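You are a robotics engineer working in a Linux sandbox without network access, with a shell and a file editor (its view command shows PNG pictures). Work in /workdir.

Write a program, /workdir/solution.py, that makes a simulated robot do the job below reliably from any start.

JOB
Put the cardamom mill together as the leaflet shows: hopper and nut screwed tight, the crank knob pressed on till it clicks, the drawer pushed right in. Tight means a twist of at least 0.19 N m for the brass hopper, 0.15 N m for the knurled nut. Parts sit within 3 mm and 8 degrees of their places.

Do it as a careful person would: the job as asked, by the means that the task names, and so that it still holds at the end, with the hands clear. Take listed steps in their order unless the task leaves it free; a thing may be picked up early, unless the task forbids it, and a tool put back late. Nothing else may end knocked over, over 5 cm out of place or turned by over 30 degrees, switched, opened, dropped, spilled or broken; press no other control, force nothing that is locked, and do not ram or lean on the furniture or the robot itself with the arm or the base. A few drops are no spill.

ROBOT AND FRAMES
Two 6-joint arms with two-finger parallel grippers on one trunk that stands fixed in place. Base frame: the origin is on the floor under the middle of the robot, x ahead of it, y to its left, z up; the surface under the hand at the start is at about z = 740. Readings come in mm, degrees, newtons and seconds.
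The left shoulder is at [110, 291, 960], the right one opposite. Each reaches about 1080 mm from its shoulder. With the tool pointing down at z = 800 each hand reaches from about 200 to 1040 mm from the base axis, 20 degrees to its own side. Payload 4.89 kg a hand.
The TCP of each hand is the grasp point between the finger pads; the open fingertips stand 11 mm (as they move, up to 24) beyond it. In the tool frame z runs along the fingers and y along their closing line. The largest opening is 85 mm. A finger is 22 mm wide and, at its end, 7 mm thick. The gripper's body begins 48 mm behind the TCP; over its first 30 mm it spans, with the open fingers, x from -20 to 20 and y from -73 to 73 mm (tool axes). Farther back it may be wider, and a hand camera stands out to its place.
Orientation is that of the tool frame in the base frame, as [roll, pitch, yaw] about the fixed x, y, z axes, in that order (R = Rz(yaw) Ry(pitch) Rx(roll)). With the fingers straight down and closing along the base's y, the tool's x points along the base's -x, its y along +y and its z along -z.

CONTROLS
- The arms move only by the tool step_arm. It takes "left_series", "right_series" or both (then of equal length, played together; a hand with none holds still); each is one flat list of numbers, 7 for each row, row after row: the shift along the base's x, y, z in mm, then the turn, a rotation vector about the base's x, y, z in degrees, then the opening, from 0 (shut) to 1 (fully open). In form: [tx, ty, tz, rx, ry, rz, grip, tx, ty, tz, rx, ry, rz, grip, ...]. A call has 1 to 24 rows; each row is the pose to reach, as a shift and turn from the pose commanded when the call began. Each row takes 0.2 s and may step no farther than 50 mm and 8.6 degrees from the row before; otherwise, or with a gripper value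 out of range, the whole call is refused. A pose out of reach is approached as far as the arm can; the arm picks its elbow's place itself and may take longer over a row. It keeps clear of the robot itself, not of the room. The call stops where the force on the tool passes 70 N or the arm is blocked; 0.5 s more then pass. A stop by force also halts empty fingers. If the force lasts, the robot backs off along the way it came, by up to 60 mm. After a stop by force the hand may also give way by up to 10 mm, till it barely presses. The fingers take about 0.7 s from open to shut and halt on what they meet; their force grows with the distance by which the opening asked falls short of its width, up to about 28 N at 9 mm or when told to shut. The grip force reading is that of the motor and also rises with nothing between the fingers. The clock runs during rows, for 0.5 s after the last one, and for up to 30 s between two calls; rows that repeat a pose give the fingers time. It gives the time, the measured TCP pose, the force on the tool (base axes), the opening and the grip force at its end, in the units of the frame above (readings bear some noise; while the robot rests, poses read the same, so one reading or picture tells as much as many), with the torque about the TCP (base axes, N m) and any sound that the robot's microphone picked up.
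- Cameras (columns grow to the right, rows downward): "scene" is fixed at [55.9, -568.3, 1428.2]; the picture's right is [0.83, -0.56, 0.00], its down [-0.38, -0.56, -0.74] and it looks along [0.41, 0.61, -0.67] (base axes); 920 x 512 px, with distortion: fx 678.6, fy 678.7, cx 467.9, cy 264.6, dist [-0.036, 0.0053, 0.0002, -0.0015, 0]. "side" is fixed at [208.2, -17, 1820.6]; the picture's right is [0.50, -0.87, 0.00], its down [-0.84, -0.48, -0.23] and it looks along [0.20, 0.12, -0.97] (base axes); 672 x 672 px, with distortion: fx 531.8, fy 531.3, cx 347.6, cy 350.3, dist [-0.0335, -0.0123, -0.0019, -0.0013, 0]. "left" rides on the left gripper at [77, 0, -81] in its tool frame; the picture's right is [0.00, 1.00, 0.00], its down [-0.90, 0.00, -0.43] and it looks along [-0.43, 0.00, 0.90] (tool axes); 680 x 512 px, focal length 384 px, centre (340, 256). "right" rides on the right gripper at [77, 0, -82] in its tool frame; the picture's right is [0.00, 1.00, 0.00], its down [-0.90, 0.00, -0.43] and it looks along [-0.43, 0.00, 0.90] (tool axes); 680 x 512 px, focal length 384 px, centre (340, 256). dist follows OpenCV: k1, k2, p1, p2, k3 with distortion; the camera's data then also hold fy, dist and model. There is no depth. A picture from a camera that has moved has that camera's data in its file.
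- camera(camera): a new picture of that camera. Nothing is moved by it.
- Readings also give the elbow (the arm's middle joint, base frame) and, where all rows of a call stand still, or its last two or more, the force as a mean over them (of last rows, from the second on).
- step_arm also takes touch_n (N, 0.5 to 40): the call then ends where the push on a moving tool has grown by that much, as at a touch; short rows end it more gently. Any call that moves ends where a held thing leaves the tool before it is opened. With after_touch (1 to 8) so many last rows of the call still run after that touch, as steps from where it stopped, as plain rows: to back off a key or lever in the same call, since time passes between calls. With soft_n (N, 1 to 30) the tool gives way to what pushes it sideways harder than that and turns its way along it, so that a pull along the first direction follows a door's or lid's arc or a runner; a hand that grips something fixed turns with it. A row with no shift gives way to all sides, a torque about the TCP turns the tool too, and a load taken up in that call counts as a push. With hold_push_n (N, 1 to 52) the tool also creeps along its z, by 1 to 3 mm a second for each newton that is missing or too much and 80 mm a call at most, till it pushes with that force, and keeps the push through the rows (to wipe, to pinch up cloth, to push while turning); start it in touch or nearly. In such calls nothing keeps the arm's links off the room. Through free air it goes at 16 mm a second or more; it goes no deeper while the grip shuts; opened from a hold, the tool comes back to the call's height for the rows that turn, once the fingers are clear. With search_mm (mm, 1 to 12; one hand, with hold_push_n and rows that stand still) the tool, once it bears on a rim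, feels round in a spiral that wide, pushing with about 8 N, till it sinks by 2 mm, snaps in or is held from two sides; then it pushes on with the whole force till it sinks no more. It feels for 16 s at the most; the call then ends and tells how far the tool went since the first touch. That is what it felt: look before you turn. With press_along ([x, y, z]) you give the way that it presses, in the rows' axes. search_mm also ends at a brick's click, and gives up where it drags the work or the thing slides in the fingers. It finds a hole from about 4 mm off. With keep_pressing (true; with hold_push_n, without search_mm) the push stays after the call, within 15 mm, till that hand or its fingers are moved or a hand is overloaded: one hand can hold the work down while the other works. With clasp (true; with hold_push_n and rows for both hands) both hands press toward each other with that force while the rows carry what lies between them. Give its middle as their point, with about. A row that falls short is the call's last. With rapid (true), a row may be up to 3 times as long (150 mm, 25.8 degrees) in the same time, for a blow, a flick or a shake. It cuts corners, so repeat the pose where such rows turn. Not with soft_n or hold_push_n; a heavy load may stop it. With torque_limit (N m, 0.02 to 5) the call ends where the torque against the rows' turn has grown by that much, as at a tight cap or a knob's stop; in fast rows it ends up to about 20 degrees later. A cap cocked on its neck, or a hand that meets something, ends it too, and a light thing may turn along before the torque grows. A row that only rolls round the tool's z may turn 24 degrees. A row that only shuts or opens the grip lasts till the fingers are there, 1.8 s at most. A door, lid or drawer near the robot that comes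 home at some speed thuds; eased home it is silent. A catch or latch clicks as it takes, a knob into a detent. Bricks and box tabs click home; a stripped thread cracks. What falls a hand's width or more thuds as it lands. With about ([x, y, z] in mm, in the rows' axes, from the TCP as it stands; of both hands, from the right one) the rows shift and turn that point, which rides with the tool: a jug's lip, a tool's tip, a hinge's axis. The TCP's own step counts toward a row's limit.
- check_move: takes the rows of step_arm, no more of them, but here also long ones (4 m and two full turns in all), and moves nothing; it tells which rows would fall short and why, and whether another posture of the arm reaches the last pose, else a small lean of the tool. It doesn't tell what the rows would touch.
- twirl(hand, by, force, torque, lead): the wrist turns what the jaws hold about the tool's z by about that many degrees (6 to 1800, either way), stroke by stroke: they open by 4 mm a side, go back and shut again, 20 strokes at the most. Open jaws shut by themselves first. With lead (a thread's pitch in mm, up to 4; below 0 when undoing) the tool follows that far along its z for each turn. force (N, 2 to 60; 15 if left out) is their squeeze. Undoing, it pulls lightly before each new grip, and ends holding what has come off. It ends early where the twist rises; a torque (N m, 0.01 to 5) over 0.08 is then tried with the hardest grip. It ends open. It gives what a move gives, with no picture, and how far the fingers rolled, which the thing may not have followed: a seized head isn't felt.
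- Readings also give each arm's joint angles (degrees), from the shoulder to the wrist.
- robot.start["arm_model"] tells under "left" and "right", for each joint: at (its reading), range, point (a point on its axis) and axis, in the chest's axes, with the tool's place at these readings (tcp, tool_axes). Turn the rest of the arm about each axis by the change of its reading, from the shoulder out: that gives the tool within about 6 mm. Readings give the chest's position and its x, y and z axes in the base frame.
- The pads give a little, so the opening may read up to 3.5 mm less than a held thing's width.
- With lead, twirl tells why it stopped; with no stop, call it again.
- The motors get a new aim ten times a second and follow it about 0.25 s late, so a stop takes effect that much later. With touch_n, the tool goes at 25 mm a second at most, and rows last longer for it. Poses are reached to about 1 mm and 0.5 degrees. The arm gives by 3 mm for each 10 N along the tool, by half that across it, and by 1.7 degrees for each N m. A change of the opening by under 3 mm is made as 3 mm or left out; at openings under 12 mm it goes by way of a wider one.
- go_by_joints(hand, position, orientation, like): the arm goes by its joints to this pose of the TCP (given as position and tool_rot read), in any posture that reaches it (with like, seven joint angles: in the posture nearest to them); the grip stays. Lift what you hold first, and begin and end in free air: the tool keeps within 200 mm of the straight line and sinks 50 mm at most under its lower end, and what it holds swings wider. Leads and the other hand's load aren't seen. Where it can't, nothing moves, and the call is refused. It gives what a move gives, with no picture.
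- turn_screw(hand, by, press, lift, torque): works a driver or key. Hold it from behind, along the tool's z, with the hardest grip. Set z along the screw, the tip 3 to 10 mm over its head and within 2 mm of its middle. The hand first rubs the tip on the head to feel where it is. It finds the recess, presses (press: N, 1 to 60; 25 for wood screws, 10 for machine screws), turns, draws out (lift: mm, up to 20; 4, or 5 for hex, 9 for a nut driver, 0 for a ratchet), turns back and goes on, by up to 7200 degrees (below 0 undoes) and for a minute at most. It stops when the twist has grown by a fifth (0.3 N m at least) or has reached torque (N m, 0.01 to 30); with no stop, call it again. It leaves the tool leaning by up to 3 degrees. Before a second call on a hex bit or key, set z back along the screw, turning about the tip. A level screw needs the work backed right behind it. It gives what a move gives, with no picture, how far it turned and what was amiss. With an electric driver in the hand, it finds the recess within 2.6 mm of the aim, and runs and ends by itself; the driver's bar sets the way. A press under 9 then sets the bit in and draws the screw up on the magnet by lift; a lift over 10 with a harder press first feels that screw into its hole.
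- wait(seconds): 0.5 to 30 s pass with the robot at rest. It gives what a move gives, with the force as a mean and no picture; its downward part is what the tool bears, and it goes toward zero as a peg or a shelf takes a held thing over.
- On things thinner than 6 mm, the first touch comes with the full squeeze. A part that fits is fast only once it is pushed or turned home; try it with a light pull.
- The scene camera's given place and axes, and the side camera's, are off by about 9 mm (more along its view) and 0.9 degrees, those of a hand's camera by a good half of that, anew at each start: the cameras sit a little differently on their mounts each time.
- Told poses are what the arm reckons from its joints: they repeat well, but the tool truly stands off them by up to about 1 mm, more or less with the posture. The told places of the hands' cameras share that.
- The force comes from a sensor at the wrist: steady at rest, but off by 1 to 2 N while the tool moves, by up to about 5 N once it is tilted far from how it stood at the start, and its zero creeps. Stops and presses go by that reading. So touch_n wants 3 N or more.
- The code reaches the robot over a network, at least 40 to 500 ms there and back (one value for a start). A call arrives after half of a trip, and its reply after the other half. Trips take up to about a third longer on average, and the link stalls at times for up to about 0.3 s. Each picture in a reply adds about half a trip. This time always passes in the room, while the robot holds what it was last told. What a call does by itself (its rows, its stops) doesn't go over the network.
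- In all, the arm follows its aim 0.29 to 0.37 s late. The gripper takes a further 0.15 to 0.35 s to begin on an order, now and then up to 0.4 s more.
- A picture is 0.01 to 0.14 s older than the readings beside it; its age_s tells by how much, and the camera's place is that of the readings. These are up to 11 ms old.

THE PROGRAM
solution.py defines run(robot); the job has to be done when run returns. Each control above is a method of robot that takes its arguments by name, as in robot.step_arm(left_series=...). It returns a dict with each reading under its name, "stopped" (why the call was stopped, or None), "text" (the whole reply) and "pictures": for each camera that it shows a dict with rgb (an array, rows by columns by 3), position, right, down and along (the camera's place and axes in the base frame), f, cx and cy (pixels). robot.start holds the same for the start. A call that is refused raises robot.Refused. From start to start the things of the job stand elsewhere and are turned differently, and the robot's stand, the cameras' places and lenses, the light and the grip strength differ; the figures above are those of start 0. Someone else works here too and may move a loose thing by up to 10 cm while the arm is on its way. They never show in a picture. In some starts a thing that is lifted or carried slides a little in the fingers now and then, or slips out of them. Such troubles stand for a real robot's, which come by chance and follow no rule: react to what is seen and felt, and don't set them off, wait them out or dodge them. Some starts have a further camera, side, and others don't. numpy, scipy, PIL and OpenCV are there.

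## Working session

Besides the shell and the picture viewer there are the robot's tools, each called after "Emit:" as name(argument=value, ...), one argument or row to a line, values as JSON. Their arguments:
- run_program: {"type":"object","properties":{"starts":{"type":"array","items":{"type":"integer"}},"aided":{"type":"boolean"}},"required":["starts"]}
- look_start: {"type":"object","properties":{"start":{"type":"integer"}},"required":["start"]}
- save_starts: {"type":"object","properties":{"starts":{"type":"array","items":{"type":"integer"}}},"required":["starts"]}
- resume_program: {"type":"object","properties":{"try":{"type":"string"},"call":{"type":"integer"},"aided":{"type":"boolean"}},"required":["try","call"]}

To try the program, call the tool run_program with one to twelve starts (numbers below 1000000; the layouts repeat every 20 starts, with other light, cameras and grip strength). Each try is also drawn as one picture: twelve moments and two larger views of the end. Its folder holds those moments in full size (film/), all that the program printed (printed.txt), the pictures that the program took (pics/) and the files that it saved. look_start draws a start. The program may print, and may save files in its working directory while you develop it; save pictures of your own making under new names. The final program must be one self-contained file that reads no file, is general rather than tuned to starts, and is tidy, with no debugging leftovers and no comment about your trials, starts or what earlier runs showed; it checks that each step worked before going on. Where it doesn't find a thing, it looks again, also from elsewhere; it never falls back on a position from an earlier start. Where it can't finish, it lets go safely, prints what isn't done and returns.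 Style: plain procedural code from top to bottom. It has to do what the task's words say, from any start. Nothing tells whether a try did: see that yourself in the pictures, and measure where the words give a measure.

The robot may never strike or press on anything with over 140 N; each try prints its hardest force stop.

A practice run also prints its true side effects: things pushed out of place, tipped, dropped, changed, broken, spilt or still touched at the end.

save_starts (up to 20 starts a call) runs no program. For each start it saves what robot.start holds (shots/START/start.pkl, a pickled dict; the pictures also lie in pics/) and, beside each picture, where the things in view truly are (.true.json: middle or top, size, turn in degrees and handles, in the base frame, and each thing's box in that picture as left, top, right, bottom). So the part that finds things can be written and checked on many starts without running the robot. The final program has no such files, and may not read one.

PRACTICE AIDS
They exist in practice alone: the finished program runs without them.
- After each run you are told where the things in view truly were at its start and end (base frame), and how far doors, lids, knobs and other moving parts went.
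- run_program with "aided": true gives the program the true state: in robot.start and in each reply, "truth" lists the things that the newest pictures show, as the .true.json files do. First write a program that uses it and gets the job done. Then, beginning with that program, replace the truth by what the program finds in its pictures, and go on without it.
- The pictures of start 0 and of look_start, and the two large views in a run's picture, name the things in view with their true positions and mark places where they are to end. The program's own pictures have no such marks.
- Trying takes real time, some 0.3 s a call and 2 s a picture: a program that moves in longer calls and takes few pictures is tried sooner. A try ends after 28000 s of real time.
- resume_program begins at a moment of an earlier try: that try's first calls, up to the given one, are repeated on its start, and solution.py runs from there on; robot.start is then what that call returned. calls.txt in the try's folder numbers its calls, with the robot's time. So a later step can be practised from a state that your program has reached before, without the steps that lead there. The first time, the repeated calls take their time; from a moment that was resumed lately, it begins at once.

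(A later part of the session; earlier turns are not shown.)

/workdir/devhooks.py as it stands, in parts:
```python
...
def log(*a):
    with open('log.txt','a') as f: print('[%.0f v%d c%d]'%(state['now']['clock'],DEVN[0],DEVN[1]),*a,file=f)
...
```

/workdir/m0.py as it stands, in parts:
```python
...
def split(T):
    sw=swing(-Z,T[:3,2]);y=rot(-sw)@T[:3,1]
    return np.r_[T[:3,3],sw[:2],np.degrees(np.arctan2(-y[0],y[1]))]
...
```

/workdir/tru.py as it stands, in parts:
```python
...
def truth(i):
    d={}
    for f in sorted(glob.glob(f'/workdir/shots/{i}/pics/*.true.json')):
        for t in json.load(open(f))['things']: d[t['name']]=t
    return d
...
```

```bash
cd /workdir; grep -n "" runs/039_start235/log.txt | awk -F: '$1>290' | grep -v "still\|peck" | sed -n 1,140p | cut -c1-230
```

```text
291:[1398 v157 c342] crank [ -1.02  -0.23 161.29] yaw -148.8 tilt [-4.24 -3.61] heading 75.1 0.63
292:[1462 v157 c346] twirl [ -0.33  -2.71 207.53] [ -1.28  -0.7  -83.22] None ['chest axes: [[1.0, 0.0, 0.0], [0.0, 1.0, 0.0], [0.0, 0.0, 1.0]]', 'fingers rolled: 720.0']
293:[1520 v157 c349] twirl [ -0.58  -0.8  206.63] [  0.49  -0.22 -82.73] None ['chest axes: [[1.0, 0.0, 0.0], [0.0, 1.0, 0.0], [0.0, 0.0, 1.0]]', 'fingers rolled: 720.0']
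294:[1570 v157 c350]    call twirl the twist at the wrist rose to the torque asked for []
295:[1570 v157 c350] twirl [ -0.06  -1.85 206.13] [  0.41   0.1  -68.56] the twist at the wrist rose to the torque asked for ['fingers rolled: 542.0', 'strokes: 5']
296:[1580 v157 c354] == nut inspect cpu 361
297:[1588 v159 c357] cabinet [502.83  84.14 739.3 ] yaw -136.2 tilt [-0.01 -0.04] 0.79 moved [-0.02 -0.38 -0.07]
298:[1588 v159 c357] kept/swept | [-62.34 -38.97 178.27] 0.62 | [-61.18 -38.99 181.89] 0.68
299:[1588 v159 c357] crank [ -1.21  -1.93 159.93] yaw -148.5 tilt [-0.76 -1.16] heading 75.3 0.68
300:[1588 v159 c357] inspect nut [ -0.78  -1.77 176.48] yaw -132.2 tilt [-1.23 -2.57] far 1.0 score 0.61
301:[1588 v159 c357] == knob pick cpu 363
302:[1600 v161 c359] flips knob [0.86 0.31]
303:[1600 v161 c359] close knob [ 494.05 -177.69  750.76] yaw -3.7 tilt [0.88 0.79] 0.86 unlike 0.2
304:[1600 v161 c359] route knob right True pick [ 494.3  -177.45  791.71    0.     -0.     12.72] place [ 520.11  154.08  944.4     0.     -0.   -100.79] 0.0
305:[1608 v162 c361] close knob [ 494.   -177.44  750.84] yaw -2.1 tilt [0.95 0.28] 0.88 unlike 0.2
306:[1614 v162 c363] gripped knob 26.8 off [-0.12 -0.45  0.2 ] F [1.  0.  0.6]
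307:[1616 v162 c364] == knob put cpu 372
308:[1620 v162 c365] DROP knob [516.4  -7.1 873.7]
309:[1621 v162 c366] TROUBLE knob the knob was dropped for practice
310:[1626 v162 c367] == survey cpu 372
315:[1680 v174 c384] flips knob [0.67 0.38]
316:[1680 v174 c384] search knob [500.14 -11.62 751.21] yaw -122.7 tilt [-28.71 -48.81] 0.67 before 0.18 [0.23 0.23 0.1  0.09 0.09] [ 0.44 -0.3  -0.65]
317:[1680 v174 c384] == knob pick cpu 385
318:[1704 v176 c387] flips knob [0.74 0.33]
319:[1704 v176 c387] close knob [500.48 -11.53 750.88] yaw -123.2 tilt [-28.98 -48.93] 0.74 unlike 1.4
320:[1704 v176 c387] route knob right True pick [481.12 -44.21 775.6   19.76 -11.71  35.18] place [ 520.21  134.2   944.17   60.      0.33 -130.32] 1.45
321:[1709 v177 c389] close knob [500.46 -11.58 751.03] yaw -122.9 tilt [-28.85 -49.  ] 0.76 unlike 1.4
322:[1715 v177 c391] gripped knob 24.1 off [ 0.14 -0.62 -2.35] F [ 0.3 -4.2  6.4]
323:[1716 v177 c392]    call step_arm stopped in row 3 (right hand): the held thing left the tool; the commanded pose is now the measured one []
324:[1716 v177 c392] TROUBLE knob the knob slipped out
325:[1721 v177 c393] == survey cpu 386
330:[1775 v189 c409] flips knob [0.68 0.43]
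331:[1775 v189 c409] search knob [502.29  -9.74 750.83] yaw -132.3 tilt [-31.78 -46.77] 0.68 before 0.18 [0.25 0.25 0.24 0.12 0.1 ] [ 0.44 -0.29 -0.79]
332:[1775 v189 c409] == knob pick cpu 403
333:[1805 v191 c412] flips knob [0.76 0.29]
334:[1805 v191 c412] close knob [502.4   -9.93 751.11] yaw -127.0 tilt [-32.12 -46.92] 0.76 unlike 1.2
335:[1805 v191 c412] route knob right True pick [482.64 -38.8  775.5   18.9  -12.94  30.39] place [ 520.22  134.2   941.17   60.      0.34 -130.3 ] 1.2
336:[1810 v192 c414] close knob [502.43  -9.9  751.07] yaw -125.7 tilt [-32.06 -46.98] 0.75 unlike 1.4
337:[1815 v192 c416] gripped knob 25.2 off [-0.07  0.32 -2.26] F [-0.6 -3.1  5.6]
338:[1816 v192 c417]    call step_arm stopped in row 4 (right hand): the held thing left the tool; the commanded pose is now the measured one []
339:[1816 v192 c417] TROUBLE knob the knob slipped out
340:[1822 v192 c418] == survey cpu 405
345:[1875 v204 c434] flips knob [0.6 0.4]
346:[1875 v204 c434] search knob [504.9   -8.15 752.47] yaw -142.9 tilt [-34.75 -44.89] 0.60 before 0.18 [0.19 0.19 0.11 0.09 0.07] [ 0.43 -0.28 -0.64]
347:[1875 v204 c434] == knob pick cpu 423
348:[1898 v206 c436] flips knob [0.76 0.41]
349:[1898 v206 c436] close knob [505.51  -8.98 750.82] yaw -155.8 tilt [-34.97 -44.57] 0.76 unlike 0.8
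350:[1898 v206 c436] route knob right True pick [484.33 -35.98 776.14  16.81 -13.19  25.88] place [ 521.67  134.26  941.17   59.81    4.72 -123.32] 1.2
351:[1913 v207 c440] close knob [505.4   -8.92 750.37] yaw -151.7 tilt [-35.35 -44.08] 0.66 unlike 0.6
352:[1919 v207 c442] gripped knob 24.4 off [-0.01 -0.74 -2.92] F [-1.7 -3.2  7.4]
353:[1920 v207 c443]    call step_arm stopped in row 4 (right hand): the held thing left the tool; the commanded pose is now the measured one []
354:[1920 v207 c443] TROUBLE knob the knob slipped out
355:[1926 v207 c444] == survey cpu 425
360:[1980 v219 c460] flips cabinet [1.25 0.96]
361:[1980 v219 c460] search cabinet [505.4   86.9  741.19] yaw -134.2 tilt [-0.05 -0.1 ] 0.59 before 0.18 [0.22 0.22 0.11 0.05 0.05] [ 0.33 -0.19 -0.73]
362:[1980 v219 c460] flips knob [0.7  0.44]
363:[1980 v219 c460] search knob [509.17  -8.52 751.68] yaw -160.0 tilt [-40.07 -40.32] 0.70 before 0.18 [0.23 0.23 0.12 0.1  0.08] [ 0.43 -0.28 -0.7 ]
364:[1980 v219 c460] == knob pick cpu 443
365:[2005 v221 c462] flips knob [0.83 0.52]
366:[2005 v221 c462] close knob [509.79  -9.04 752.68] yaw -166.9 tilt [-40.1  -40.63] 0.83 unlike 0.8
367:[2005 v221 c462] route knob left True pick [484.6  -34.57 775.76  17.81 -17.58 -90.65] place [500.32 156.44 941.82   3.28 -59.91  16.84] 1.2
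368:[2010 v222 c464] close knob [509.82  -9.18 752.39] yaw -167.9 tilt [-40.24 -40.47] 0.79 unlike 0.8
369:[2015 v222 c466] gripped knob 26.0 off [ 0.19 -0.03 -1.06] F [ 1.5 -1.2  3.4]
370:[2016 v222 c467]    call step_arm stopped in row 4 (left hand): the held thing left the tool; the commanded pose is now the measured one []
371:[2016 v222 c467] TROUBLE knob the knob slipped out
372:[2024 v222 c469] == survey cpu 444
377:[2078 v234 c485] flips knob [0.69 0.45]
378:[2078 v234 c485] search knob [511.4   -6.62 752.04] yaw -146.9 tilt [-40.58 -40.14] 0.69 before 0.18 [0.25 0.25 0.15 0.12 0.1 ] [ 0.44 -0.27 -0.75]
379:[2078 v234 c485] == knob pick cpu 460
380:[2099 v236 c487] flips knob [0.83 0.51]
381:[2099 v236 c487] close knob [511.81  -7.78 752.01] yaw -88.1 tilt [-40.22 -40.38] 0.83 unlike 0.8
382:[2099 v236 c487] route knob left True pick [486.77 -32.93 775.66  17.08 -17.01 -91.56] place [500.41 159.69 941.82  -6.53 -59.64   7.96] 1.2
383:[2104 v237 c489] close knob [511.8   -7.76 751.97] yaw -80.3 tilt [-40.24 -40.39] 0.79 unlike 0.8
384:[2110 v237 c491] gripped knob 26.0 off [-0.36  0.29 -1.15] F [-0.6 -1.1  5.1]
385:[2111 v237 c492]    call step_arm stopped in row 4 (left hand): the held thing left the tool; the commanded pose is now the measured one []
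386:[2111 v237 c492] TROUBLE knob the knob slipped out
387:[2119 v237 c494] == survey cpu 461
392:[2172 v249 c510] flips knob [0.67 0.44]
393:[2172 v249 c510] search knob [512.98  -5.83 751.35] yaw -130.1 tilt [-37.16 -42.8 ] 0.67 before 0.18 [0.2  0.2  0.12 0.08 0.07] [ 0.43 -0.27 -0.7 ]
394:[2172 v249 c510] == knob pick cpu 478
395:[2198 v251 c513] flips knob [0.73 0.34]
396:[2198 v251 c513] close knob [513.13  -6.13 751.71] yaw -119.7 tilt [-37.53 -42.75] 0.73 unlike 1.2
397:[2198 v251 c513] route knob left True pick [490.44 -31.98 774.38  17.37 -15.25 -88.33] place [501.79 157.97 940.96  -1.47 -59.98  12.39] 0.6
398:[2213 v252 c517] close knob [513.25  -6.17 751.67] yaw -118.6 tilt [-37.55 -42.75] 0.75 unlike 1.0
399:[2219 v252 c519] gripped knob 27.6 off [-0.36  0.83  0.37] F [ 0.5 -0.1  4. ]
400:[2221 v252 c520] == knob put cpu 480
401:[2229 v253 c522] held knob | [ 0.1   1.08 -0.  ] [-0.19 -0.06  1.11] 0.72 | [ 1.47  0.94 -1.46] [-1.04  3.29 -0.23] 0.77
402:[2229 v253 c522] kept/swept | [-61.26 -38.49 181.75] 0.50 | [-58.86 -39.01 183.05] 0.58
403:[2229 v253 c522] crank [ -0.99   0.6  159.91] yaw -145.4 tilt [-0.6   0.34] heading 80.4 0.58
424:[2286 v254 c554] held knob | [-0.32  0.12  0.42] [-0.01 -1.1   0.29] 0.70 | [-1.15  0.21  1.22] [ 0.09 -3.37  0.92] 0.76
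425:[2286 v254 c554] kept/swept | [-58.66 -39.82 182.42] 0.57 | [-61.8  -39.76 181.38] 0.60
426:[2286 v254 c554] crank [ -1.37   0.95 159.89] yaw -144.2 tilt [-1.2   0.31] heading 81.6 0.57
447:[2344 v255 c586] held knob | [-0.38  0.09  0.46] [-0.01 -1.14  0.24] 0.78 | [-0.93  0.14  0.95] [ 0.02 -2.93  0.53] 0.80
448:[2344 v255 c586] kept/swept | [-58.17 -40.13 181.79] 0.54 | [-61.51 -41.12 181.02] 0.58
449:[2344 v255 c586] crank [ -1.13   1.19 159.63] yaw -143.7 tilt [-1.64  0.38] heading 82.2 0.54
470:[2398 v255 c617] TROUBLE knob the knob won't go on
471:[2421 v255 c624] == survey cpu 485
477:[2474 v267 c640] == knob pick cpu 488
478:[2486 v269 c642] flips knob [0.86 0.59]
479:[2486 v269 c642] close knob [452.77  -4.16 751.01] yaw -139.6 tilt [-49.21 -28.43] 0.86 unlike 1.2
480:[2486 v269 c642] route knob left True pick [ 422.82  -21.46  770.22   16.36  -28.31 -101.74] place [502.07 156.64 940.75  -1.16 -49.99  14.82] 0.0
481:[2492 v270 c644] close knob [452.72  -4.19 751.11] yaw -138.9 tilt [-49.19 -28.47] 0.82 unlike 1.1
482:[2498 v270 c646] gripped knob 27.6 off [ 0.57  0.04 -0.05] F [ 1.3 -1.4  2.7]
483:[2500 v270 c647] == knob put cpu 491
484:[2508 v271 c649] held knob | [ 0.31 -0.2   0.01] [ 0.06  0.35 -0.49] 0.75 | [ 0.49 -0.21  0.02] [ 0.09  1.56 -0.55] 0.75
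485:[2508 v271 c649] kept/swept | [-58.97 -40.4  181.94] 0.57 | [-59.89 -40.76 181.59] 0.51
486:[2508 v271 c649] crank [ -1.4    0.16 159.75] yaw -144.2 tilt [-1.91  0.84] heading 81.6 0.57
507:[2565 v272 c681] held knob | [-0.54  1.32 -0.37] [-0.33  0.69  3.27] 0.75 | [-0.35  1.39 -0.55] [-0.84  1.18  3.2 ] 0.75
508:[2565 v272 c681] kept/swept | [-59.11 -40.88 182.06] 0.51 | [-60.25 -41.39 181.64] 0.49
509:[2565 v272 c681] crank [ -1.82   0.11 159.94] yaw -143.7 tilt [-2.19  1.11] heading 82.1 0.51
523:[2603 v272 c701] == knob press cpu 493
524:[2613 v272 c705]    call step_arm stopped in row 8 (left hand): the force on the tool changed by as much as was asked; the commanded pose now lies on the row's line, as far along as the tool got ['heard: snap']
525:[2613 v272 c705] pressed [ 0.1 -1.   1.8]
526:[2615 v272 c706] == knob inspect cpu 493
527:[2622 v274 c709] cabinet [506.53  89.14 739.92] yaw -132.5 tilt [ 0. -0.] 0.78 moved [-2.4  -0.75 -0.08]
528:[2622 v274 c709] kept/swept | [-60.36 -38.25 182.17] 0.66 | [-61.49 -39.67 181.52] 0.67
529:[2622 v274 c709] crank [ -0.76  -0.75 159.94] yaw -147.1 tilt [-2.08  1.33] heading 80.4 0.66
530:[2622 v274 c709] inspect knob [-60.81 -39.84 165.33] yaw -145.9 tilt [-2.42 -0.9 ] far 0.0 score 0.76
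531:[2622 v274 c709] == crank turn cpu 495
532:[2628 v276 c711] cabinet [506.76  89.11 739.85] yaw -132.5 tilt [ 0.01 -0.01] 0.82 moved [-0.13  0.18 -0.07]
533:[2628 v276 c711] kept/swept | [-61.47 -38.82 181.94] 0.61 | [-61.42 -39.93 181.51] 0.63
534:[2628 v276 c711] crank [ -1.74  -1.61 159.57] yaw -147.3 tilt [-2.02  1.47] heading 80.2 0.61
535:[2628 v276 c711] crank off by 146.9 [-130.8   -39.67]
536:[2634 v277 c713] cabinet [506.93  89.36 739.8 ] yaw -132.6 tilt [ 0.   -0.01] 0.80 moved [-0.29 -0.04 -0.05]
537:[2640 v277 c715] grip on mill left 26.0 [ 0.76 -0.1   0.06] [ 0.  -0.7  2. ]
538:[2672 v279 c724] cabinet [506.64  89.3  739.83] yaw -132.5 tilt [ 0.01 -0.01] 0.74 moved [ 0.23 -0.17  0.02]
539:[2672 v279 c724] kept/swept | [ 71.    -0.55 183.86] 0.59 | [ 70.94  -0.54 183.11] 0.58
540:[2672 v279 c724] crank [  0.93  -0.3  160.56] yaw -0.2 tilt [0.17 0.09] heading -132.7 0.59
541:[2672 v279 c724] crank off by 1.0 [ 0.58 -1.19]
542:[2672 v279 c724] == drawer pick cpu 498
543:[2682 v281 c726] flips drawer [1.12 0.74 0.51 0.56]
544:[2682 v281 c726] close drawer [325.99 413.14 749.7 ] yaw -145.5 tilt [-1.12 -0.9 ] 0.66 unlike 0.7
545:[2682 v281 c726] route drawer left False pick [314.08 429.14 779.52  17.35  10.26 -68.56] place [347.01 378.   779.8    0.    20.   -13.78] 0.0
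546:[2688 v282 c728] close drawer [325.94 413.07 749.75] yaw -145.5 tilt [-0.93 -0.7 ] 0.71 unlike 0.8
547:[2694 v282 c730] gripped drawer 56.4 off [0.47 0.27 0.03] F [-0.8 -1.   1.3]
548:[2708 v282 c735] == drawer pick cpu 502
549:[2715 v284 c738] flips drawer [1.26 0.79 0.69 0.82]
550:[2715 v284 c738] close drawer [367.39 378.72 749.7 ] yaw -89.9 tilt [-0.22 -1.18] 0.67 unlike 0.4
551:[2715 v284 c738] route drawer left True pick [341.27 378.05 780.87   1.18  -0.22 -18.58] place [449.15 141.99 785.12   0.01   0.01 -23.23] 0.0
552:[2720 v285 c740] close drawer [367.41 378.49 749.87] yaw -89.9 tilt [-0.27 -0.52] 0.72 unlike 0.3
```

```bash
cd /workdir; sed -n 404,523p runs/039_start235/log.txt | grep "peck" | grep "\] 3 z\|166" | cut -c1-160 | tail -22; python3 - <<'EOF'
import glob,re,collections,numpy as np
for name in ('shaft','cone burr','ring burr','hopper','bearing ring','lid','crank','washer','nut','knob'):
  out=[]
  for f in sorted(glob.glob('runs/03[4-9]*/log.txt')):
    n=0;lean=0
    for l in open(f):
        if f'route {name} ' in l and 'True' in l:
            v=re.findall(r'-?[\d.]+',l.split('place')[1]);lean=np.hypot(float(v[3]),float(v[4]))
        if f'peck {name} ' in l and '] 3 z' in l: n+=1
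    if n: out.append((round(lean/10)*10,n))
  c=collections.defaultdict(list)
  for a,n in out: c[a].append(n)
  print(name,{a:sorted(v) if len(v)<15 else dict(collections.Counter(sorted(v))) for a,v in sorted(c.items())})
EOF
```

```text
[2374 v255 c603] peck knob [1.5 1.5 0. ] 3 z 182.1 goal 168.0 F [ 0.8 -1.3  3.2] lat [0.27 0.46]
[2379 v255 c606] peck knob [-1.5 -1.5  0. ] 3 z 182.4 goal 168.0 F [ 1.8 -1.9  3.1] lat [ 0.87 -0.14]
[2384 v255 c609] peck knob [ 1.5 -1.5  0. ] 3 z 182.6 goal 168.0 F [ 1.3 -2.   4. ] lat [ 0.07 -0.24]
[2389 v255 c612] peck knob [-1.5  1.5  0. ] 3 z 182.6 goal 168.0 F [ 1.8 -1.9  2.7] lat [ 0.07 -0.64]
[2394 v255 c615] peck knob [0. 0. 0.] 3 z 182.6 goal 168.0 F [ 1.2 -1.4  3.7] lat [ 0.07 -0.54]
[2513 v271 c651] peck knob [0. 0. 0.] 3 z 182.5 goal 168.1 F [ 1.  -1.5  2.9] lat [0.07 0.15]
[2518 v271 c654] peck knob [1. 0. 0.] 3 z 182.3 goal 168.1 F [ 1.4 -1.4  3. ] lat [0.37 0.15]
[2524 v271 c657] peck knob [-1.  0.  0.] 3 z 182.5 goal 168.1 F [ 1.3 -1.7  2.4] lat [0.27 0.25]
[2528 v271 c660] peck knob [0. 1. 0.] 3 z 182.4 goal 168.1 F [ 1.6 -1.   2.1] lat [-0.13 -0.65]
[2534 v271 c663] peck knob [ 0. -1.  0.] 3 z 182.4 goal 168.1 F [ 1.3 -1.3  2.5] lat [0.57 0.75]
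[2539 v271 c666] peck knob [1. 1. 0.] 3 z 182.1 goal 168.1 F [ 1.3 -1.5  3. ] lat [-0.33 -0.05]
[2544 v271 c669] peck knob [-1. -1.  0.] 3 z 181.4 goal 168.1 F [ 1.3 -1.3  2.8] lat [ 0.17 -0.15]
[2549 v271 c672] peck knob [ 1. -1.  0.] 3 z 181.3 goal 168.1 F [ 1.7 -1.2  2.9] lat [0.07 0.15]
[2554 v271 c675] peck knob [-1.  1.  0.] 3 z 180.7 goal 168.1 F [ 0.9 -0.7  2.2] lat [0.37 0.55]
[2560 v271 c678] peck knob [0. 0. 0.] 3 z 181.2 goal 168.1 F [ 1.2 -0.8  2.8] lat [-0.53  0.45]
[2571 v272 c683] peck knob [0. 0. 0.] 3 z 182.0 goal 168.3 F [ 1.7 -1.1  3. ] lat [0.79 0.32]
[2576 v272 c686] peck knob [2. 0. 0.] 3 z 182.0 goal 168.3 F [ 0.8 -1.2  2.7] lat [0.39 0.32]
[2581 v272 c689] peck knob [-2.  0.  0.] 3 z 182.3 goal 168.3 F [ 1.3 -1.4  3.2] lat [0.09 0.52]
[2586 v272 c692] peck knob [0. 2. 0.] 3 z 181.4 goal 168.3 F [ 1.4 -1.2  2.5] lat [ 0.09 -0.48]
[2593 v272 c696] peck knob [ 0. -2.  0.] 3 z 182.1 goal 168.3 F [ 1.1 -1.4  3.5] lat [0.69 0.12]
[2598 v272 c699] peck knob [2. 2. 0.] 3 z 179.9 goal 168.3 F [ 1.2 -1.3  2.5] lat [0.29 0.42]
[2601 v272 c700] peck knob [2.29 2.42 0.  ] 6 z 166.1 goal 168.3 F [1.4 0.8 6.1] lat [-0.21  0.17]
shaft {0: {1: 54}, 10: [1, 1, 3, 3], 50: [31], 60: [1]}
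cone burr {0: {1: 49, 3: 2, 5: 2}, 10: [1, 1, 1, 1], 30: [1, 1, 1]}
ring burr {30: {1: 55, 2: 1, 3: 1, 4: 1, 10: 1, 11: 1}}
hopper {0: {1: 60}}
bearing ring {0: {1: 56, 3: 1, 4: 1, 6: 1}, 10: [1]}
lid {0: {1: 56}, 10: [1, 1, 1]}
crank {0: {1: 44}, 10: [1, 1, 1, 1, 1, 1, 1, 1, 1, 1, 1], 20: [1, 1, 1, 1]}
washer {0: {1: 57}}
nut {0: {1: 55, 2: 1, 10: 1}}
knob {0: {1: 14, 2: 1, 3: 1, 4: 1, 6: 2, 11: 1, 12: 1}, 40: [1, 1, 1, 1, 1, 1, 1, 1, 1, 1, 5, 7, 11, 13], 50: [1, 1, 1, 1, 1, 1, 3, 46], 60: [1, 1, 1, 1, 1, 1, 1, 3, 13, 13, 14]}
```

```bash
cd /workdir; python3 - <<'EOF'
import glob,re,collections,numpy as np
for f in sorted(glob.glob('runs/03[4-9]*/log.txt')):
    L=open(f).read().splitlines()
    n=sum('peck knob' in l and '] 3 z' in l for l in L)
    if n<4 or n>40: continue
    print('##',f,n)
    i0=max(i for i,l in enumerate(L) if 'route knob' in l)
    i1=min(i for i,l in enumerate(L) if 'inspect knob' in l)
    inut=max(i for i,l in enumerate(L) if 'inspect nut' in l)
    print('  ',L[inut-3][:150]);print('  ',L[inut-2][:150])
    for i in range(i0,i1+1):
        l=L[i]
        if any(k in l for k in ('route knob','held knob','kept/swept','] cabinet','inspect knob','gripped')) or 'peck' in l and 'peck' not in L[i+1]: print('  ',l[:190])
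EOF
```

```text
## runs/035_start185/log.txt 14
   [729 v69 c173] cabinet [532.65 -38.76 739.15] yaw -71.0 tilt [-0.   -0.02] 0.70 moved [-0.15 -0.39 -0.05]
   [729 v69 c173] kept/swept | [-65.23  33.04 178.45] 0.52 | [-64.5   32.1  182.36] 0.65
   [738 v71 c175] route knob right True pick [ 457.53 -344.76  781.79    6.59  -22.04   31.14] place [550.04  18.36 939.31  51.95  30.03 -56.05] 0.0
   [747 v72 c179] gripped knob 27.6 off [-0.28 -0.37 -0.3 ] F [-0.9 -0.7  0.1]
   [755 v73 c182] held knob | [ 0.15 -0.14 -0.28] [ 0.01 -0.25 -0.71] 0.72 | [ 3.56 -0.32  3.83] [ 0.53 12.47 -0.78] 0.83
   [755 v73 c182] kept/swept | [-64.67  31.74 182.36] 0.62 | [-64.98  31.63 182.  ] 0.63
   [799 v73 c212] peck knob [0.23 0.44 0.  ] 6 z 184.4 goal 168.6 F [-0.2  2.2  2. ] lat [-0.2 -0.1]
   [803 v74 c214] held knob | [ 0.04 -0.07 -0.16] [ 0.02 -0.09  0.12] 0.83 | [-0.17 -0.01 -0.71] [ 0.01 -1.22 -0.08] 0.85
   [803 v74 c214] kept/swept | [-64.75  32.02 182.36] 0.18 | [-63.45  35.81 181.63] 0.60
   [822 v74 c226] peck knob [-0.32  2.22  0.  ] 6 z 168.1 goal 167.9 F [-0.5  0.6  1.5] lat [ 1.16 -0.78]
   [845 v76 c239] cabinet [532.99 -39.2  739.09] yaw -71.0 tilt [-0.   -0.02] 0.68 moved [ 0.53  0.17 -0.06]
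   [845 v76 c239] kept/swept | [-62.78  36.64 181.55] 0.61 | [-62.72  36.68 181.76] 0.62
   [845 v76 c239] inspect knob [-62.99  36.04 165.9 ] yaw 150.1 tilt [-1.05  1.62] far 0.6 score 0.80
## runs/035_start192/log.txt 13
   [757 v69 c185] cabinet [726.1    7.67 739.46] yaw 160.9 tilt [-0.03 -0.04] 0.71 moved [-0.02 -0.3   0.04]
   [757 v69 c185] kept/swept | [ 15.57 -71.81 178.33] 0.54 | [ 15.9  -70.78 181.77] 0.56
   [766 v71 c187] route knob right True pick [ 623.03 -353.13  769.07   32.63   26.95  -26.39] place [723.37  72.87 937.81  18.49 -35.47   0.23] 0.0
   [776 v72 c191] gripped knob 27.7 off [ 0.36  0.11 -0.39] F [1.4 0.6 2.9]
   [784 v73 c194] held knob | [ 0.22  0.07 -0.35] [ 0.02  1.1  -0.45] 0.84 | [ 0.54  0.04 -0.78] [-0.11  1.99 -0.71] 0.86
   [784 v73 c194] kept/swept | [ 15.19 -71.63 178.46] 0.22 | [ 14.66 -71.71 181.  ] 0.60
   [830 v73 c224] peck knob [ 0.68 -0.47  0.  ] 6 z 183.7 goal 167.3 F [ 1.8 -0.7 -0.1] lat [-1.1  0.9]
   [834 v74 c226] held knob | [ 0.32 -0.02 -0.4 ] [ 0.01  1.27 -0.04] 0.84 | [ 0.64 -0.04 -0.84] [ 0.03  2.14 -0.04] 0.86
   [834 v74 c226] kept/swept | [ 14.86 -71.68 180.95] 0.20 | [ 18.03 -71.17 181.08] 0.58
   [850 v74 c235] peck knob [-1.27 -0.32  0.  ] 6 z 167.1 goal 167.3 F [ 1.3 -1.1  0.2] lat [-0.42  0.28]
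   [878 v76 c248] cabinet [725.54   7.63 739.38] yaw 161.0 tilt [-0.03 -0.04] 0.71 moved [ 0.52  0.22 -0.09]
   [878 v76 c248] kept/swept | [ 18.23 -70.22 180.66] 0.65 | [ 18.86 -70.08 181.71] 0.65
   [878 v76 c248] inspect knob [ 19.13 -69.95 164.98] yaw -76.0 tilt [-0.63 -1.29] far -0.3 score 0.74
## runs/035_start198/log.txt 4
   [945 v102 c234] cabinet [449.24 -61.03 739.01] yaw -98.8 tilt [ 0.   -0.02] 0.75 moved [0.1  0.01 0.01]
   [945 v102 c234] kept/swept | [-72.75   6.14 178.36] 0.58 | [-71.22   5.76 182.82] 0.69
   [995 v107 c249] route knob right True pick [ 441.21 -325.3   791.56    0.     -0.     -9.72] place [465.83   8.22 945.01   0.    -0.   -78.41] 0.0
   [1007 v108 c253] gripped knob 27.7 off [-0.13 -0.12  0.82] F [0.5 0.2 0.7]
   [1013 v109 c255] held knob | [ 0.57 -0.2  -0.3 ] [ 0.38  0.75 -0.1 ] 0.76 | [ 1.16 -0.24 -1.96] [ 0.13 -1.61 -0.58] 0.89
   [1013 v109 c255] kept/swept | [-71.27   5.59 183.2 ] 0.66 | [-71.2    5.56 182.65] 0.63
   [1032 v109 c266] peck knob [0. 1. 0.] 3 z 169.8 goal 169.4 F [0.5 0.9 1. ] lat [0.39 0.74]
   [1055 v111 c279] cabinet [449.48 -61.06 738.9 ] yaw -98.8 tilt [ 0.01 -0.02] 0.78 moved [-0.01  0.24 -0.11]
   [1055 v111 c279] kept/swept | [-72.39   5.61 183.46] 0.64 | [-72.84   5.26 181.59] 0.63
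   [1055 v111 c279] inspect knob [-72.36   5.52 165.99] yaw 175.7 tilt [-2.57  0.15] far 0.7 score 0.84
## runs/036_start183/log.txt 6
   [822 v75 c190] cabinet [641.65  -6.74 739.31] yaw 45.5 tilt [-0.01 -0.03] 0.75 moved [-0.34 -0.42  0.01]
   [822 v75 c190] kept/swept | [ 58.58  42.15 178.67] 0.46 | [ 57.9   42.95 182.13] 0.59
   [879 v80 c206] route knob right True pick [ 644.05 -274.72  791.69    0.     -0.    -14.34] place [ 651.52   64.25  944.65    0.     -0.   -104.21] 0.0
   [893 v81 c210] gripped knob 27.5 off [0.22 0.08 0.14] F [ 0.4 -0.7  1.6]
   [900 v82 c212] held knob | [ 0.43 -0.04 -0.1 ] [ 0.36  0.55 -0.06] 0.54 | [ 1.   -0.11 -1.45] [ 0.64 -1.45 -0.11] 0.64
   [900 v82 c212] kept/swept | [ 56.74  42.47 182.34] 0.53 | [ 56.79  42.49 182.8 ] 0.52
   [931 v82 c230] peck knob [1.28 1.48 0.  ] 6 z 169.6 goal 168.6 F [ 0.2 -1.6  1.9] lat [-0.44  1.06]
   [960 v84 c244] cabinet [640.98  -6.36 739.35] yaw 45.4 tilt [-0.01 -0.03] 0.68 moved [-0.2   0.74  0.04]
   [960 v84 c244] kept/swept | [ 58.14  40.57 182.76] 0.51 | [ 60.3   41.3  181.59] 0.60
   [960 v84 c244] inspect knob [ 59.58  41.58 165.47] yaw 34.7 tilt [1.85 0.9 ] far 0.2 score 0.77
## runs/036_start190/log.txt 7
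   [776 v72 c176] cabinet [515.64  34.4  739.13] yaw -12.7 tilt [ 0.04 -0.05] 0.69 moved [0.4  0.31 0.06]
   [776 v72 c176] kept/swept | [  2.54  72.73 181.71] 0.58 | [  2.43  71.99 182.5 ] 0.57
   [786 v74 c178] route knob right True pick [ 457.02 -323.57  767.98  -17.31   39.93   15.15] place [527.7   92.42 940.8   34.99 -19.38  25.13] 0.0
   [797 v75 c182] gripped knob 27.4 off [-0.02 -0.46  0.39] F [0.2 1.1 0.6]
   [804 v76 c184] held knob | [ 0.8  -0.65 -0.55] [ 0.15  1.03 -0.67] 0.80 | [ 1.36 -0.67 -1.32] [ 0.52  2.16 -0.35] 0.84
   [804 v76 c184] kept/swept | [  2.94  73.69 182.18] 0.59 | [  2.87  73.43 181.44] 0.51
   [839 v76 c205] peck knob [-1.31 -1.64  0.  ] 6 z 167.3 goal 168.5 F [-0.4 -3.1  6.2] lat [ 0.42 -0.01]
   [870 v78 c220] cabinet [513.97  33.37 738.99] yaw -12.7 tilt [ 0.04 -0.05] 0.63 moved [-1.41 -1.38 -0.14]
   [870 v78 c220] kept/swept | [  4.64  73.92 182.32] 0.57 | [  4.57  72.26 181.97] 0.59
   [870 v78 c220] inspect knob [  3.62  72.38 165.8 ] yaw 86.4 tilt [1.38 1.68] far 0.5 score 0.71
## runs/036_start197/log.txt 13
   [844 v87 c199] cabinet [488.03 -52.49 739.36] yaw -112.3 tilt [ 0.   -0.03] 0.76 moved [-0.54 -0.16  0.02]
   [844 v87 c199] kept/swept | [-70.22 -17.56 178.79] 0.51 | [-69.21 -18.18 182.44] 0.60
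   [860 v89 c203] route knob left True pick [ 350.   -326.59  784.25   -8.95  -21.18   38.35] place [513.26  27.72 940.9  -31.43  51.11  26.18] 0.6
   [870 v90 c207] gripped knob 27.7 off [ 0.04 -0.04  0.48] F [-0.9 -0.3  1.1]
   [877 v91 c209] held knob | [ 0.59  0.15 -0.15] [-0.03 -0.    0.09] 0.75 | [3.92 0.24 3.22] [-0.21 11.67 -0.13] 0.85
   [877 v91 c209] kept/swept | [-68.1  -17.44 182.64] 0.57 | [-68.3  -17.29 183.09] 0.57
   [925 v91 c240] peck knob [-0.27 -0.21  0.  ] 6 z 177.3 goal 168.9 F [ 0.5 -0.3  0.8] lat [1.1 0.8]
   [929 v92 c242] held knob | [ 0.47 -0.14  0.27] [ 0.02 -0.1  -0.19] 0.81 | [-0.16 -0.07  0.52] [ 0.17 -0.87 -0.45] 0.85
   [929 v92 c242] kept/swept | [-69.69 -17.07 182.09] 0.50 | [-71.11 -16.29 181.65] 0.59
   [946 v92 c252] peck knob [-1.56 -0.04  0.  ] 6 z 170.8 goal 167.9 F [ 0.6 -0.2  0.6] lat [0.41 0.16]
   [967 v94 c263] cabinet [488.52 -53.32 739.37] yaw -112.2 tilt [ 0.01 -0.04] 0.82 moved [0.58 0.76 0.01]
   [967 v94 c263] kept/swept | [-71.57 -17.24 181.37] 0.65 | [-71.69 -17.37 181.07] 0.64
   [967 v94 c263] inspect knob [-71.24 -17.99 164.71] yaw -165.9 tilt [-2.56 -0.34] far -0.5 score 0.78
## runs/037_start206/log.txt 6
   [1072 v117 c248] cabinet [604.25 -51.31 739.06] yaw -100.8 tilt [ 0.05 -0.03] 0.79 moved [-0.13  0.19 -0.02]
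   [1072 v117 c248] kept/swept | [-72.56   2.7  180.29] 0.50 | [-72.3    1.77 182.17] 0.60
   [1082 v119 c250] route knob right True pick [ 539.86 -266.36  791.27    0.     -0.     10.46] place [619.75  18.93 944.42   0.    -0.   -87.24] 0.0
   [1095 v120 c254] gripped knob 27.5 off [-0.12  0.49 -0.02] F [-0.1  0.5 -0.2]
   [1101 v121 c256] held knob | [ 0.57  0.65 -0.17] [ 0.33  0.01 -0.03] 0.61 | [ 1.39  0.74 -2.01] [-0.5  -1.56  0.27] 0.70
   [1101 v121 c256] kept/swept | [-70.99   1.99 181.96] 0.66 | [-71.12   1.95 182.65] 0.64
   [1132 v121 c275] peck knob [1.7  1.54 0.  ] 6 z 174.7 goal 168.2 F [-0.5  0.9  0.2] lat [-0.3 -0.2]
   [1157 v123 c289] cabinet [604.13 -51.1  739.06] yaw -100.8 tilt [ 0.05 -0.03] 0.76 moved [-0.18 -0.16 -0.01]
   [1157 v123 c289] kept/swept | [-72.65   3.76 182.21] 0.66 | [-72.93   4.06 181.62] 0.66
   [1157 v123 c289] inspect knob [-72.48   2.94 166.12] yaw 176.8 tilt [-1.92  0.64] far 0.8 score 0.73
## runs/037_start211/log.txt 11
   [810 v72 c176] cabinet [475.29 -40.49 739.3 ] yaw -40.3 tilt [-0.01 -0.01] 0.78 moved [-0.74 -0.05 -0.03]
   [810 v72 c176] kept/swept | [-34.47  63.67 179.11] 0.57 | [-34.16  62.79 182.23] 0.61
   [821 v74 c178] route knob right True pick [ 439.6  -316.94  791.61    0.     -0.    -10.02] place [489.99  29.18 944.7    0.    -0.   -78.81] 0.0
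   [835 v75 c182] gripped knob 27.6 off [-0.65  0.25  0.12] F [ 0.6 -0.1  0.6]
   [842 v76 c184] held knob | [ 0.4   0.32 -0.34] [-0.42  1.39  0.13] 0.69 | [ 1.2   0.36 -2.58] [-0.34 -1.87  0.45] 0.84
   [842 v76 c184] kept/swept | [-34.05  61.81 182.13] 0.67 | [-34.07  61.69 183.12] 0.65
   [900 v76 c219] peck knob [-0.6  -0.05  0.  ] 6 z 183.1 goal 168.3 F [-0.2 -0.8  1.1] lat [-0.1  0.1]
   [904 v77 c221] held knob | [ 2.63 -0.07  0.04] [ 0.02  0.95 -0.03] 0.29 | [11.    0.63 -3.13] [-0.43 26.82  1.18] 0.77
   [904 v77 c221] kept/swept | [-34.41  62.27 182.13] 0.19 | [-42.21  60.32 181.23] 0.58
   [914 v77 c225] peck knob [0.42 0.69 0.  ] 6 z 168.5 goal 167.5 F [-0.5  0.1 -0.1] lat [-0.31 -0.23]
   [939 v79 c238] cabinet [475.59 -40.85 739.27] yaw -40.3 tilt [-0.   -0.01] 0.73 moved [ 0.46 -0.09 -0.02]
   [939 v79 c238] kept/swept | [-40.51  61.1  181.41] 0.65 | [-40.55  60.96 181.44] 0.65
   [939 v79 c238] inspect knob [-41.08  60.31 166.18] yaw 123.1 tilt [-1.04  2.32] far 0.9 score 0.79
## runs/037_start212/log.txt 11
   [781 v72 c175] cabinet [725.28   6.63 739.28] yaw 173.2 tilt [ 0.02 -0.02] 0.81 moved [ 0.08 -0.37 -0.05]
   [781 v72 c175] kept/swept | [ 10.72 -73.02 179.99] 0.58 | [ 10.78 -72.67 181.18] 0.60
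   [790 v74 c177] route knob right True pick [ 622.4  -353.77  769.18   32.58   26.9   -26.37] place [712.63  72.82 939.18  21.04 -34.02   3.91] 0.0
   [800 v75 c181] gripped knob 27.5 off [-0.01 -0.32 -0.19] F [1.5 0.3 0.8]
   [808 v76 c184] held knob | [ 0.68 -0.35 -0.49] [ 0.09  1.66 -0.37] 0.87 | [ 1.03 -0.36 -0.95] [ 0.3   2.62 -0.09] 0.88
   [808 v76 c184] kept/swept | [  8.96 -73.44 179.96] 0.64 | [ 10.05 -72.77 181.38] 0.56
   [857 v76 c214] peck knob [0.06 0.02 0.  ] 6 z 181.2 goal 166.2 F [-2.6 -0.2  2.6] lat [-0.2  0.3]
   [861 v77 c216] held knob | [ 0.22 -0.38 -0.83] [ 0.1   3.03 -0.36] 0.61 | [ 2.14  0.1  -3.29] [-0.09  8.21  0.59] 0.84
   [861 v77 c216] kept/swept | [  9.06 -73.65 179.98] 0.17 | [ 17.53 -72.39 180.83] 0.56
   [867 v77 c218] peck knob [0. 0. 0.] 3 z 166.6 goal 167.1 F [-2.6  0.4  3. ] lat [ 0.66 -0.29]
   [896 v79 c232] cabinet [725.77   8.61 739.29] yaw 173.5 tilt [ 0.02 -0.02] 0.59 moved [-0.25 -2.03  0.01]
   [896 v79 c232] kept/swept | [ 16.16 -72.21 181.1 ] 0.62 | [ 16.23 -71.97 181.14] 0.62
   [896 v79 c232] inspect knob [ 16.03 -71.92 165.14] yaw -78.0 tilt [ 0.82 -1.66] far -0.1 score 0.68
## runs/038_start222/log.txt 5
   [1596 v196 c403] cabinet [535.78  24.91 739.05] yaw 5.1 tilt [0.   0.02] 0.61 moved [0.25 0.28 0.01]
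   [1596 v196 c403] kept/swept | [ 14.09  71.08 176.18] 0.43 | [ 14.65  70.03 182.6 ] 0.55
   [1704 v213 c433] route knob right True pick [ 476.99 -264.37  779.08   39.92    9.57  -52.  ] place [538.18  84.54 941.5   35.52 -18.39  28.01] 0.0
   [1715 v214 c437] gripped knob 27.2 off [ 0.48  0.37 -0.06] F [ 1.4 -2.3  3. ]
   [1724 v215 c440] held knob | [ 0.59  0.47 -0.3 ] [-0.09  0.85  0.11] 0.85 | [ 0.88  0.47 -0.67] [-0.49  1.53 -0.51] 0.86
   [1724 v215 c440] kept/swept | [ 15.11  70.98 182.5 ] 0.44 | [ 16.32  72.74 180.48] 0.51
   [1749 v215 c455] peck knob [-0.57 -1.41  0.  ] 6 z 166.2 goal 166.7 F [ 1.2 -1.8  5.8] lat [ 0.96 -0.11]
   [1778 v217 c469] cabinet [536.47  23.99 739.09] yaw 5.4 tilt [0.01 0.02] 0.68 moved [ 0.61 -0.98  0.03]
   [1778 v217 c469] kept/swept | [ 17.46  71.15 180.87] 0.66 | [ 17.07  70.82 181.72] 0.69
   [1778 v217 c469] inspect knob [ 16.35  71.24 166.04] yaw 76.0 tilt [1.13 1.62] far 0.7 score 0.77
## runs/038_start225/log.txt 13
   [2048 v242 c477] cabinet [533.18 -38.26 738.69] yaw -71.4 tilt [ 0.03 -0.01] 0.77 moved [0.17 0.2  0.04]
   [2048 v242 c477] kept/swept | [-64.2   33.49 179.82] 0.41 | [-63.63  32.67 183.13] 0.55
   [2057 v244 c479] route knob right True pick [ 457.74 -344.3   781.45    6.67  -21.97   31.32] place [552.26  18.39 939.6   51.43  30.9  -54.69] 0.0
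   [2069 v245 c483] gripped knob 27.6 off [-0.02 -0.2   0.33] F [-2.6 -0.5  1. ]
   [2078 v246 c486] held knob | [-0.01 -0.17 -0.33] [ 0.01 -0.38 -0.09] 0.72 | [3.18 0.04 3.31] [ 0.21 11.49 -0.9 ] 0.81
   [2078 v246 c486] kept/swept | [-63.94  32.23 183.18] 0.69 | [-64.67  32.01 182.08] 0.67
   [2134 v246 c517] peck knob [-0.02  0.51  0.  ] 6 z 183.1 goal 169.4 F [0.6 0.2 0.4] lat [ 0.  -0.3]
   [2139 v247 c519] held knob | [ 0.23 -0.39  0.29] [0.07 0.09 0.48] 0.73 | [0.99 0.34 1.38] [-0.08  3.02 -1.36] 0.79
   [2139 v247 c519] kept/swept | [-64.41  32.23 183.3 ] 0.13 | [-63.11  36.85 181.54] 0.64
   [2157 v247 c528] peck knob [-2.08  0.19  0.  ] 6 z 169.8 goal 167.7 F [0.9 0.2 0.9] lat [ 0.44 -0.02]
   [2184 v249 c540] cabinet [533.17 -38.36 738.62] yaw -71.4 tilt [ 0.04 -0.01] 0.64 moved [ 0.1  -0.05 -0.07]
   [2184 v249 c540] kept/swept | [-62.99  36.81 181.4 ] 0.57 | [-62.95  36.83 181.62] 0.57
   [2184 v249 c540] inspect knob [-62.65  36.51 165.49] yaw 148.9 tilt [-1.01  1.83] far 0.2 score 0.74
## runs/038_start226/log.txt 12
   [1324 v138 c309] cabinet [605.13 -49.65 739.29] yaw -97.2 tilt [ 0.03 -0.01] 0.76 moved [-0.34  0.03 -0.01]
   [1324 v138 c309] kept/swept | [-72.76   2.07 180.54] 0.53 | [-71.91   1.73 182.45] 0.62
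   [1335 v140 c311] route knob right True pick [ 539.5  -266.88  791.83    0.     -0.     -3.76] place [615.88  21.18 944.92   0.    -0.   -87.55] 0.0
   [1349 v141 c315] gripped knob 27.5 off [-0.21 -0.2  -0.43] F [ 0.5 -1.5 -0.7]
   [1356 v142 c317] held knob | [ 0.71 -0.23 -0.21] [ 0.31  0.52 -0.16] 0.64 | [ 1.35 -0.22 -1.68] [-0.33 -1.33  0.23] 0.76
   [1356 v142 c317] kept/swept | [-70.64   1.41 182.47] 0.63 | [-70.78   1.29 182.95] 0.63
   [1416 v142 c353] peck knob [-0.55 -0.08  0.  ] 6 z 176.8 goal 168.7 F [ 0.9 -0.9 -0.4] lat [0.  0.5]
   [1420 v143 c355] held knob | [ 3.4   0.32 -0.74] [-0.44  5.36  0.35] 0.55 | [ 4.19  0.25 -0.6 ] [-0.52 10.41  0.51] 0.73
   [1420 v143 c355] kept/swept | [-72.08  -0.01 181.97] 0.56 | [-73.2   -0.37 181.52] 0.62
   [1434 v143 c362] peck knob [1.24 0.06 0.  ] 6 z 170.0 goal 167.7 F [ 1.2 -1.6 -1. ] lat [0.11 0.93]
   [1460 v145 c375] cabinet [604.78 -49.94 739.27] yaw -97.1 tilt [ 0.03 -0.01] 0.77 moved [ 0.33 -0.31 -0.02]
   [1460 v145 c375] kept/swept | [-73.9    1.82 181.71] 0.64 | [-73.96   2.03 181.  ] 0.64
   [1460 v145 c375] inspect knob [-73.32   1.32 165.06] yaw 179.3 tilt [-2.34  0.9 ] far -0.2 score 0.76
```

```bash
cd /workdir; python3 - <<'EOF'
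from tru import truth
t=truth(0)
for k,v in t.items():
    if 'knob' in k: print(k,v)
EOF
python3 show.py runs/037_start211 knob 75 76 ; cp /tmp/o.png /tmp/o1.png; python3 show.py runs/038_start225 knob 245 246; python3 -c "
import cv2,numpy as np
cv2.imwrite('/tmp/o.png',np.vstack([cv2.imread('/tmp/o1.png'),cv2.imread('/tmp/o.png')]))"; cat src/b_shape.py
```

```text
crank knob {'name': 'crank knob', 'centre': [440.0, -167.0, 767.0], 'size': [28.0, 28.0, 34.0], 'yaw': 90.0, 'tilt': 0, 'foot_top_z': [750.0, 784.0], 'box': [461, 398, 477, 412]}
# ---------------------------------------------------------------- shapes

def lathe(profile, place=np.eye(4)):
    """A solid of revolution from a closed, anticlockwise (radius, height) outline."""
    profile = np.array(profile, float)
    low = profile[:, 1].min() - 1
    cells = np.round((profile - [0, low]) * 10).astype(np.int32)
    section = np.zeros((cells[:, 1].max() + 11, cells[:, 0].max() + 11), np.uint8)
    cv2.fillPoly(section, [cells], 1)
    both = np.hstack([section[:, ::-1], section])
    depth = cv2.distanceTransform(both, cv2.DIST_L2, 3) - cv2.distanceTransform(1 - both, cv2.DIST_L2, 3)
    return dict(profile=profile, low=low, depth=depth[:, section.shape[1]:] / 10, place=place, hole=False)


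def prism(outline, low, high, hole=False):
    """An upright solid, or a hole, from a convex, anticlockwise (x, y) outline."""
    return dict(outline=np.array(outline, float), low=low, high=high, hole=hole)


def box(x0, x1, y0, y1, z0, z1, hole=False):
    return prism([(x0, y0), (x1, y0), (x1, y1), (x0, y1)], z0, z1, hole)


def hexagon(flats, low, high, hole=False):
    angles = np.radians(np.arange(30, 390, 60))
    return prism(np.c_[np.cos(angles), np.sin(angles)] * flats / np.sqrt(3), low, high, hole)


def depth_in(solids, points):
    """About how far each point lies inside the solids; below 0 outside."""
    total = np.full(len(points), -9.0)
    for s in solids:
        if "profile" in s:
            p = apply(inv(s["place"]), points)
            rows, columns = s["depth"].shape
            i = np.clip(np.round((p[:, 2] - s["low"]) * 10), 0, rows - 1).astype(int)
            j = np.clip(np.round(np.hypot(p[:, 0], p[:, 1]) * 10), 0, columns - 1).astype(int)
            d = s["depth"][i, j]
        else:
            inward = unit(np.roll(s["outline"], -1, 0) - s["outline"]) @ [[0, 1], [-1, 0]]
            d = (inward @ points[:, :2].T - (inward * s["outline"]).sum(1)[:, None]).min(0)
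            d = np.minimum(d, np.minimum(points[:, 2] - s["low"], s["high"] - points[:, 2]))
        total = np.minimum(total, -d) if s["hole"] else np.maximum(total, d)
    return total


def stations(a, b, gap):
    n = max(1, round(norm(b - a) / gap))
    return a + (b - a) * ((np.arange(n) + 0.5) / n)[:, None]


def shape(solids, gap=1.5, lines=()):
    """Points along the lines and the sharp edges of the solids, and along their round sides for the outline."""
    def straight(a, b):
        points = stations(np.array(a), np.array(b), gap)
        return np.c_[points, np.tile(unit(np.subtract(b, a)), (len(points), 1))]

    edges, sides, rounds, hulls = [straight(a, b) for a, b in lines], [], [np.zeros((0, 12))], []
    for s in solids:
        curves = []
        if "profile" in s:
            outline, R, hull = s["profile"], s["place"][:3, :3], []
            for before, (r, z), after in zip(np.roll(outline, 1, 0), outline, np.roll(outline, -1, 0)):
                came, way = unit((r, z) - before), unit(after - (r, z))
                a = np.linspace(0, 2 * np.pi, max(12, int(6.3 * r / gap)), endpoint=False)
                ring = np.c_[np.cos(a), np.sin(a), 0 * a]
                circle = np.c_[apply(s["place"], ring * r + Z * z), np.cross(Z, ring) @ R.T]
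                hull.append(circle[:, :3])
                if r > 0 and came @ way < 0.75:
                    curves.append(circle)
                elif r > 0 and came[0] * way[1] > came[1] * way[0]:
                    rounds.append(np.hstack([circle, *((ring * d[1] - Z * d[0]) @ R.T for d in (came, way))]))
                if way[1] > 0.3:
                    sides += [[*apply(s["place"], Z * h), *R[:, 2], radius, *way]
                              for radius, h in stations(np.array([r, z]), after, gap)]
        else:
            hull = low, high = [np.c_[s["outline"], np.full(len(s["outline"]), z)] for z in (s["low"], s["high"])]
            ends = [*zip(low, np.roll(low, 1, 0)), *zip(high, np.roll(high, 1, 0)), *zip(low, high)]
            curves = [straight(a, b) for a, b in ends]
        if not s["hole"]:
            hulls.append(np.vstack(hull))
        curves = np.vstack(curves)
        u = unit(np.cross(curves[:, 3:], [0.31, 0.52, 0.79]))
        v = np.cross(curves[:, 3:], u)
        filled = sum((depth_in(solids, curves[:, :3] + 0.7 * (np.cos(a) * u + np.sin(a) * v)) > 0).astype(int)
                     for a in np.linspace(0, 2 * np.pi, 24, endpoint=False))
        edges.append(curves[(abs(filled - 12) > 1) & (filled > 2) & (filled < 21)])
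    edges, rounds = np.vstack(edges), np.vstack(rounds)
    corners = np.vstack([edges[:, :3], rounds[:, :3], *hulls])
    low, high = corners.min(0), corners.max(0)
    probes = np.random.default_rng(0).uniform(low, high, (1500, 3))
    return dict(solids=solids, points=edges[:, :3], tangents=edges[:, 3:], sides=np.reshape(sides, (-1, 9)), rounds=rounds,
                hulls=hulls, corners=corners, inside=probes[depth_in(solids, probes) > 0.6][:150],
                middle=(low + high) / 2, reach=norm(high - low) / 2)


def outline_points(model, eye):
    """Edge and outline points, with their tangents, for an eye in the model's own frame."""
    centre, axis, (radius, outward, upward) = model["sides"][:, :3], model["sides"][:, 3:6], model["sides"][:, 6:].T
    along = ((eye - centre) * axis).sum(1)
    across = eye - centre - axis * along[:, None]
    cosine = (radius + outward / upward * along) / np.maximum(norm(across), 1e-6)
    ok = abs(cosine) < 0.95
    sine = np.sqrt(1 - np.minimum(cosine ** 2, 1))
    rounds = model["rounds"]
    rim = ((eye - rounds[:, :3]) * rounds[:, 6:9]).sum(1) * ((eye - rounds[:, :3]) * rounds[:, 9:]).sum(1) < 0
    points, tangents = [model["points"], rounds[rim, :3]], [model["tangents"], rounds[rim, 3:6]]
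    for sign in (1, -1):
        out = unit(across) * cosine[:, None] + sign * np.cross(axis, unit(across)) * sine[:, None]
        points.append((centre + out * radius[:, None])[ok])
        tangents.append((out * outward[:, None] + axis * upward[:, None])[ok])
    return np.vstack(points), np.vstack(tangents)


def hidden(model, pose, points, eye):
    """Which points the model, standing at pose, hides from the eye."""
    points, eye = apply(inv(pose), points), apply(inv(pose), eye)
    way = unit(eye - points)
    nearest = ((model["middle"] - points) * way).sum(1)
    near = norm(points + way * nearest[:, None] - model["middle"]) < model["reach"]
    start = np.maximum(nearest - model["reach"], 0.6)[near]
    steps = start[:, None] + np.linspace(0, 1, 36) ** 1.4 * (nearest[near] + model["reach"] - start)[:, None]
    probes = points[near, None] + way[near, None] * steps[..., None]
    result = np.zeros(len(points), bool)
    result[near] = (depth_in(model["solids"], probes.reshape(-1, 3)) > 0.22).reshape(steps.shape).any(1)
    return result
```

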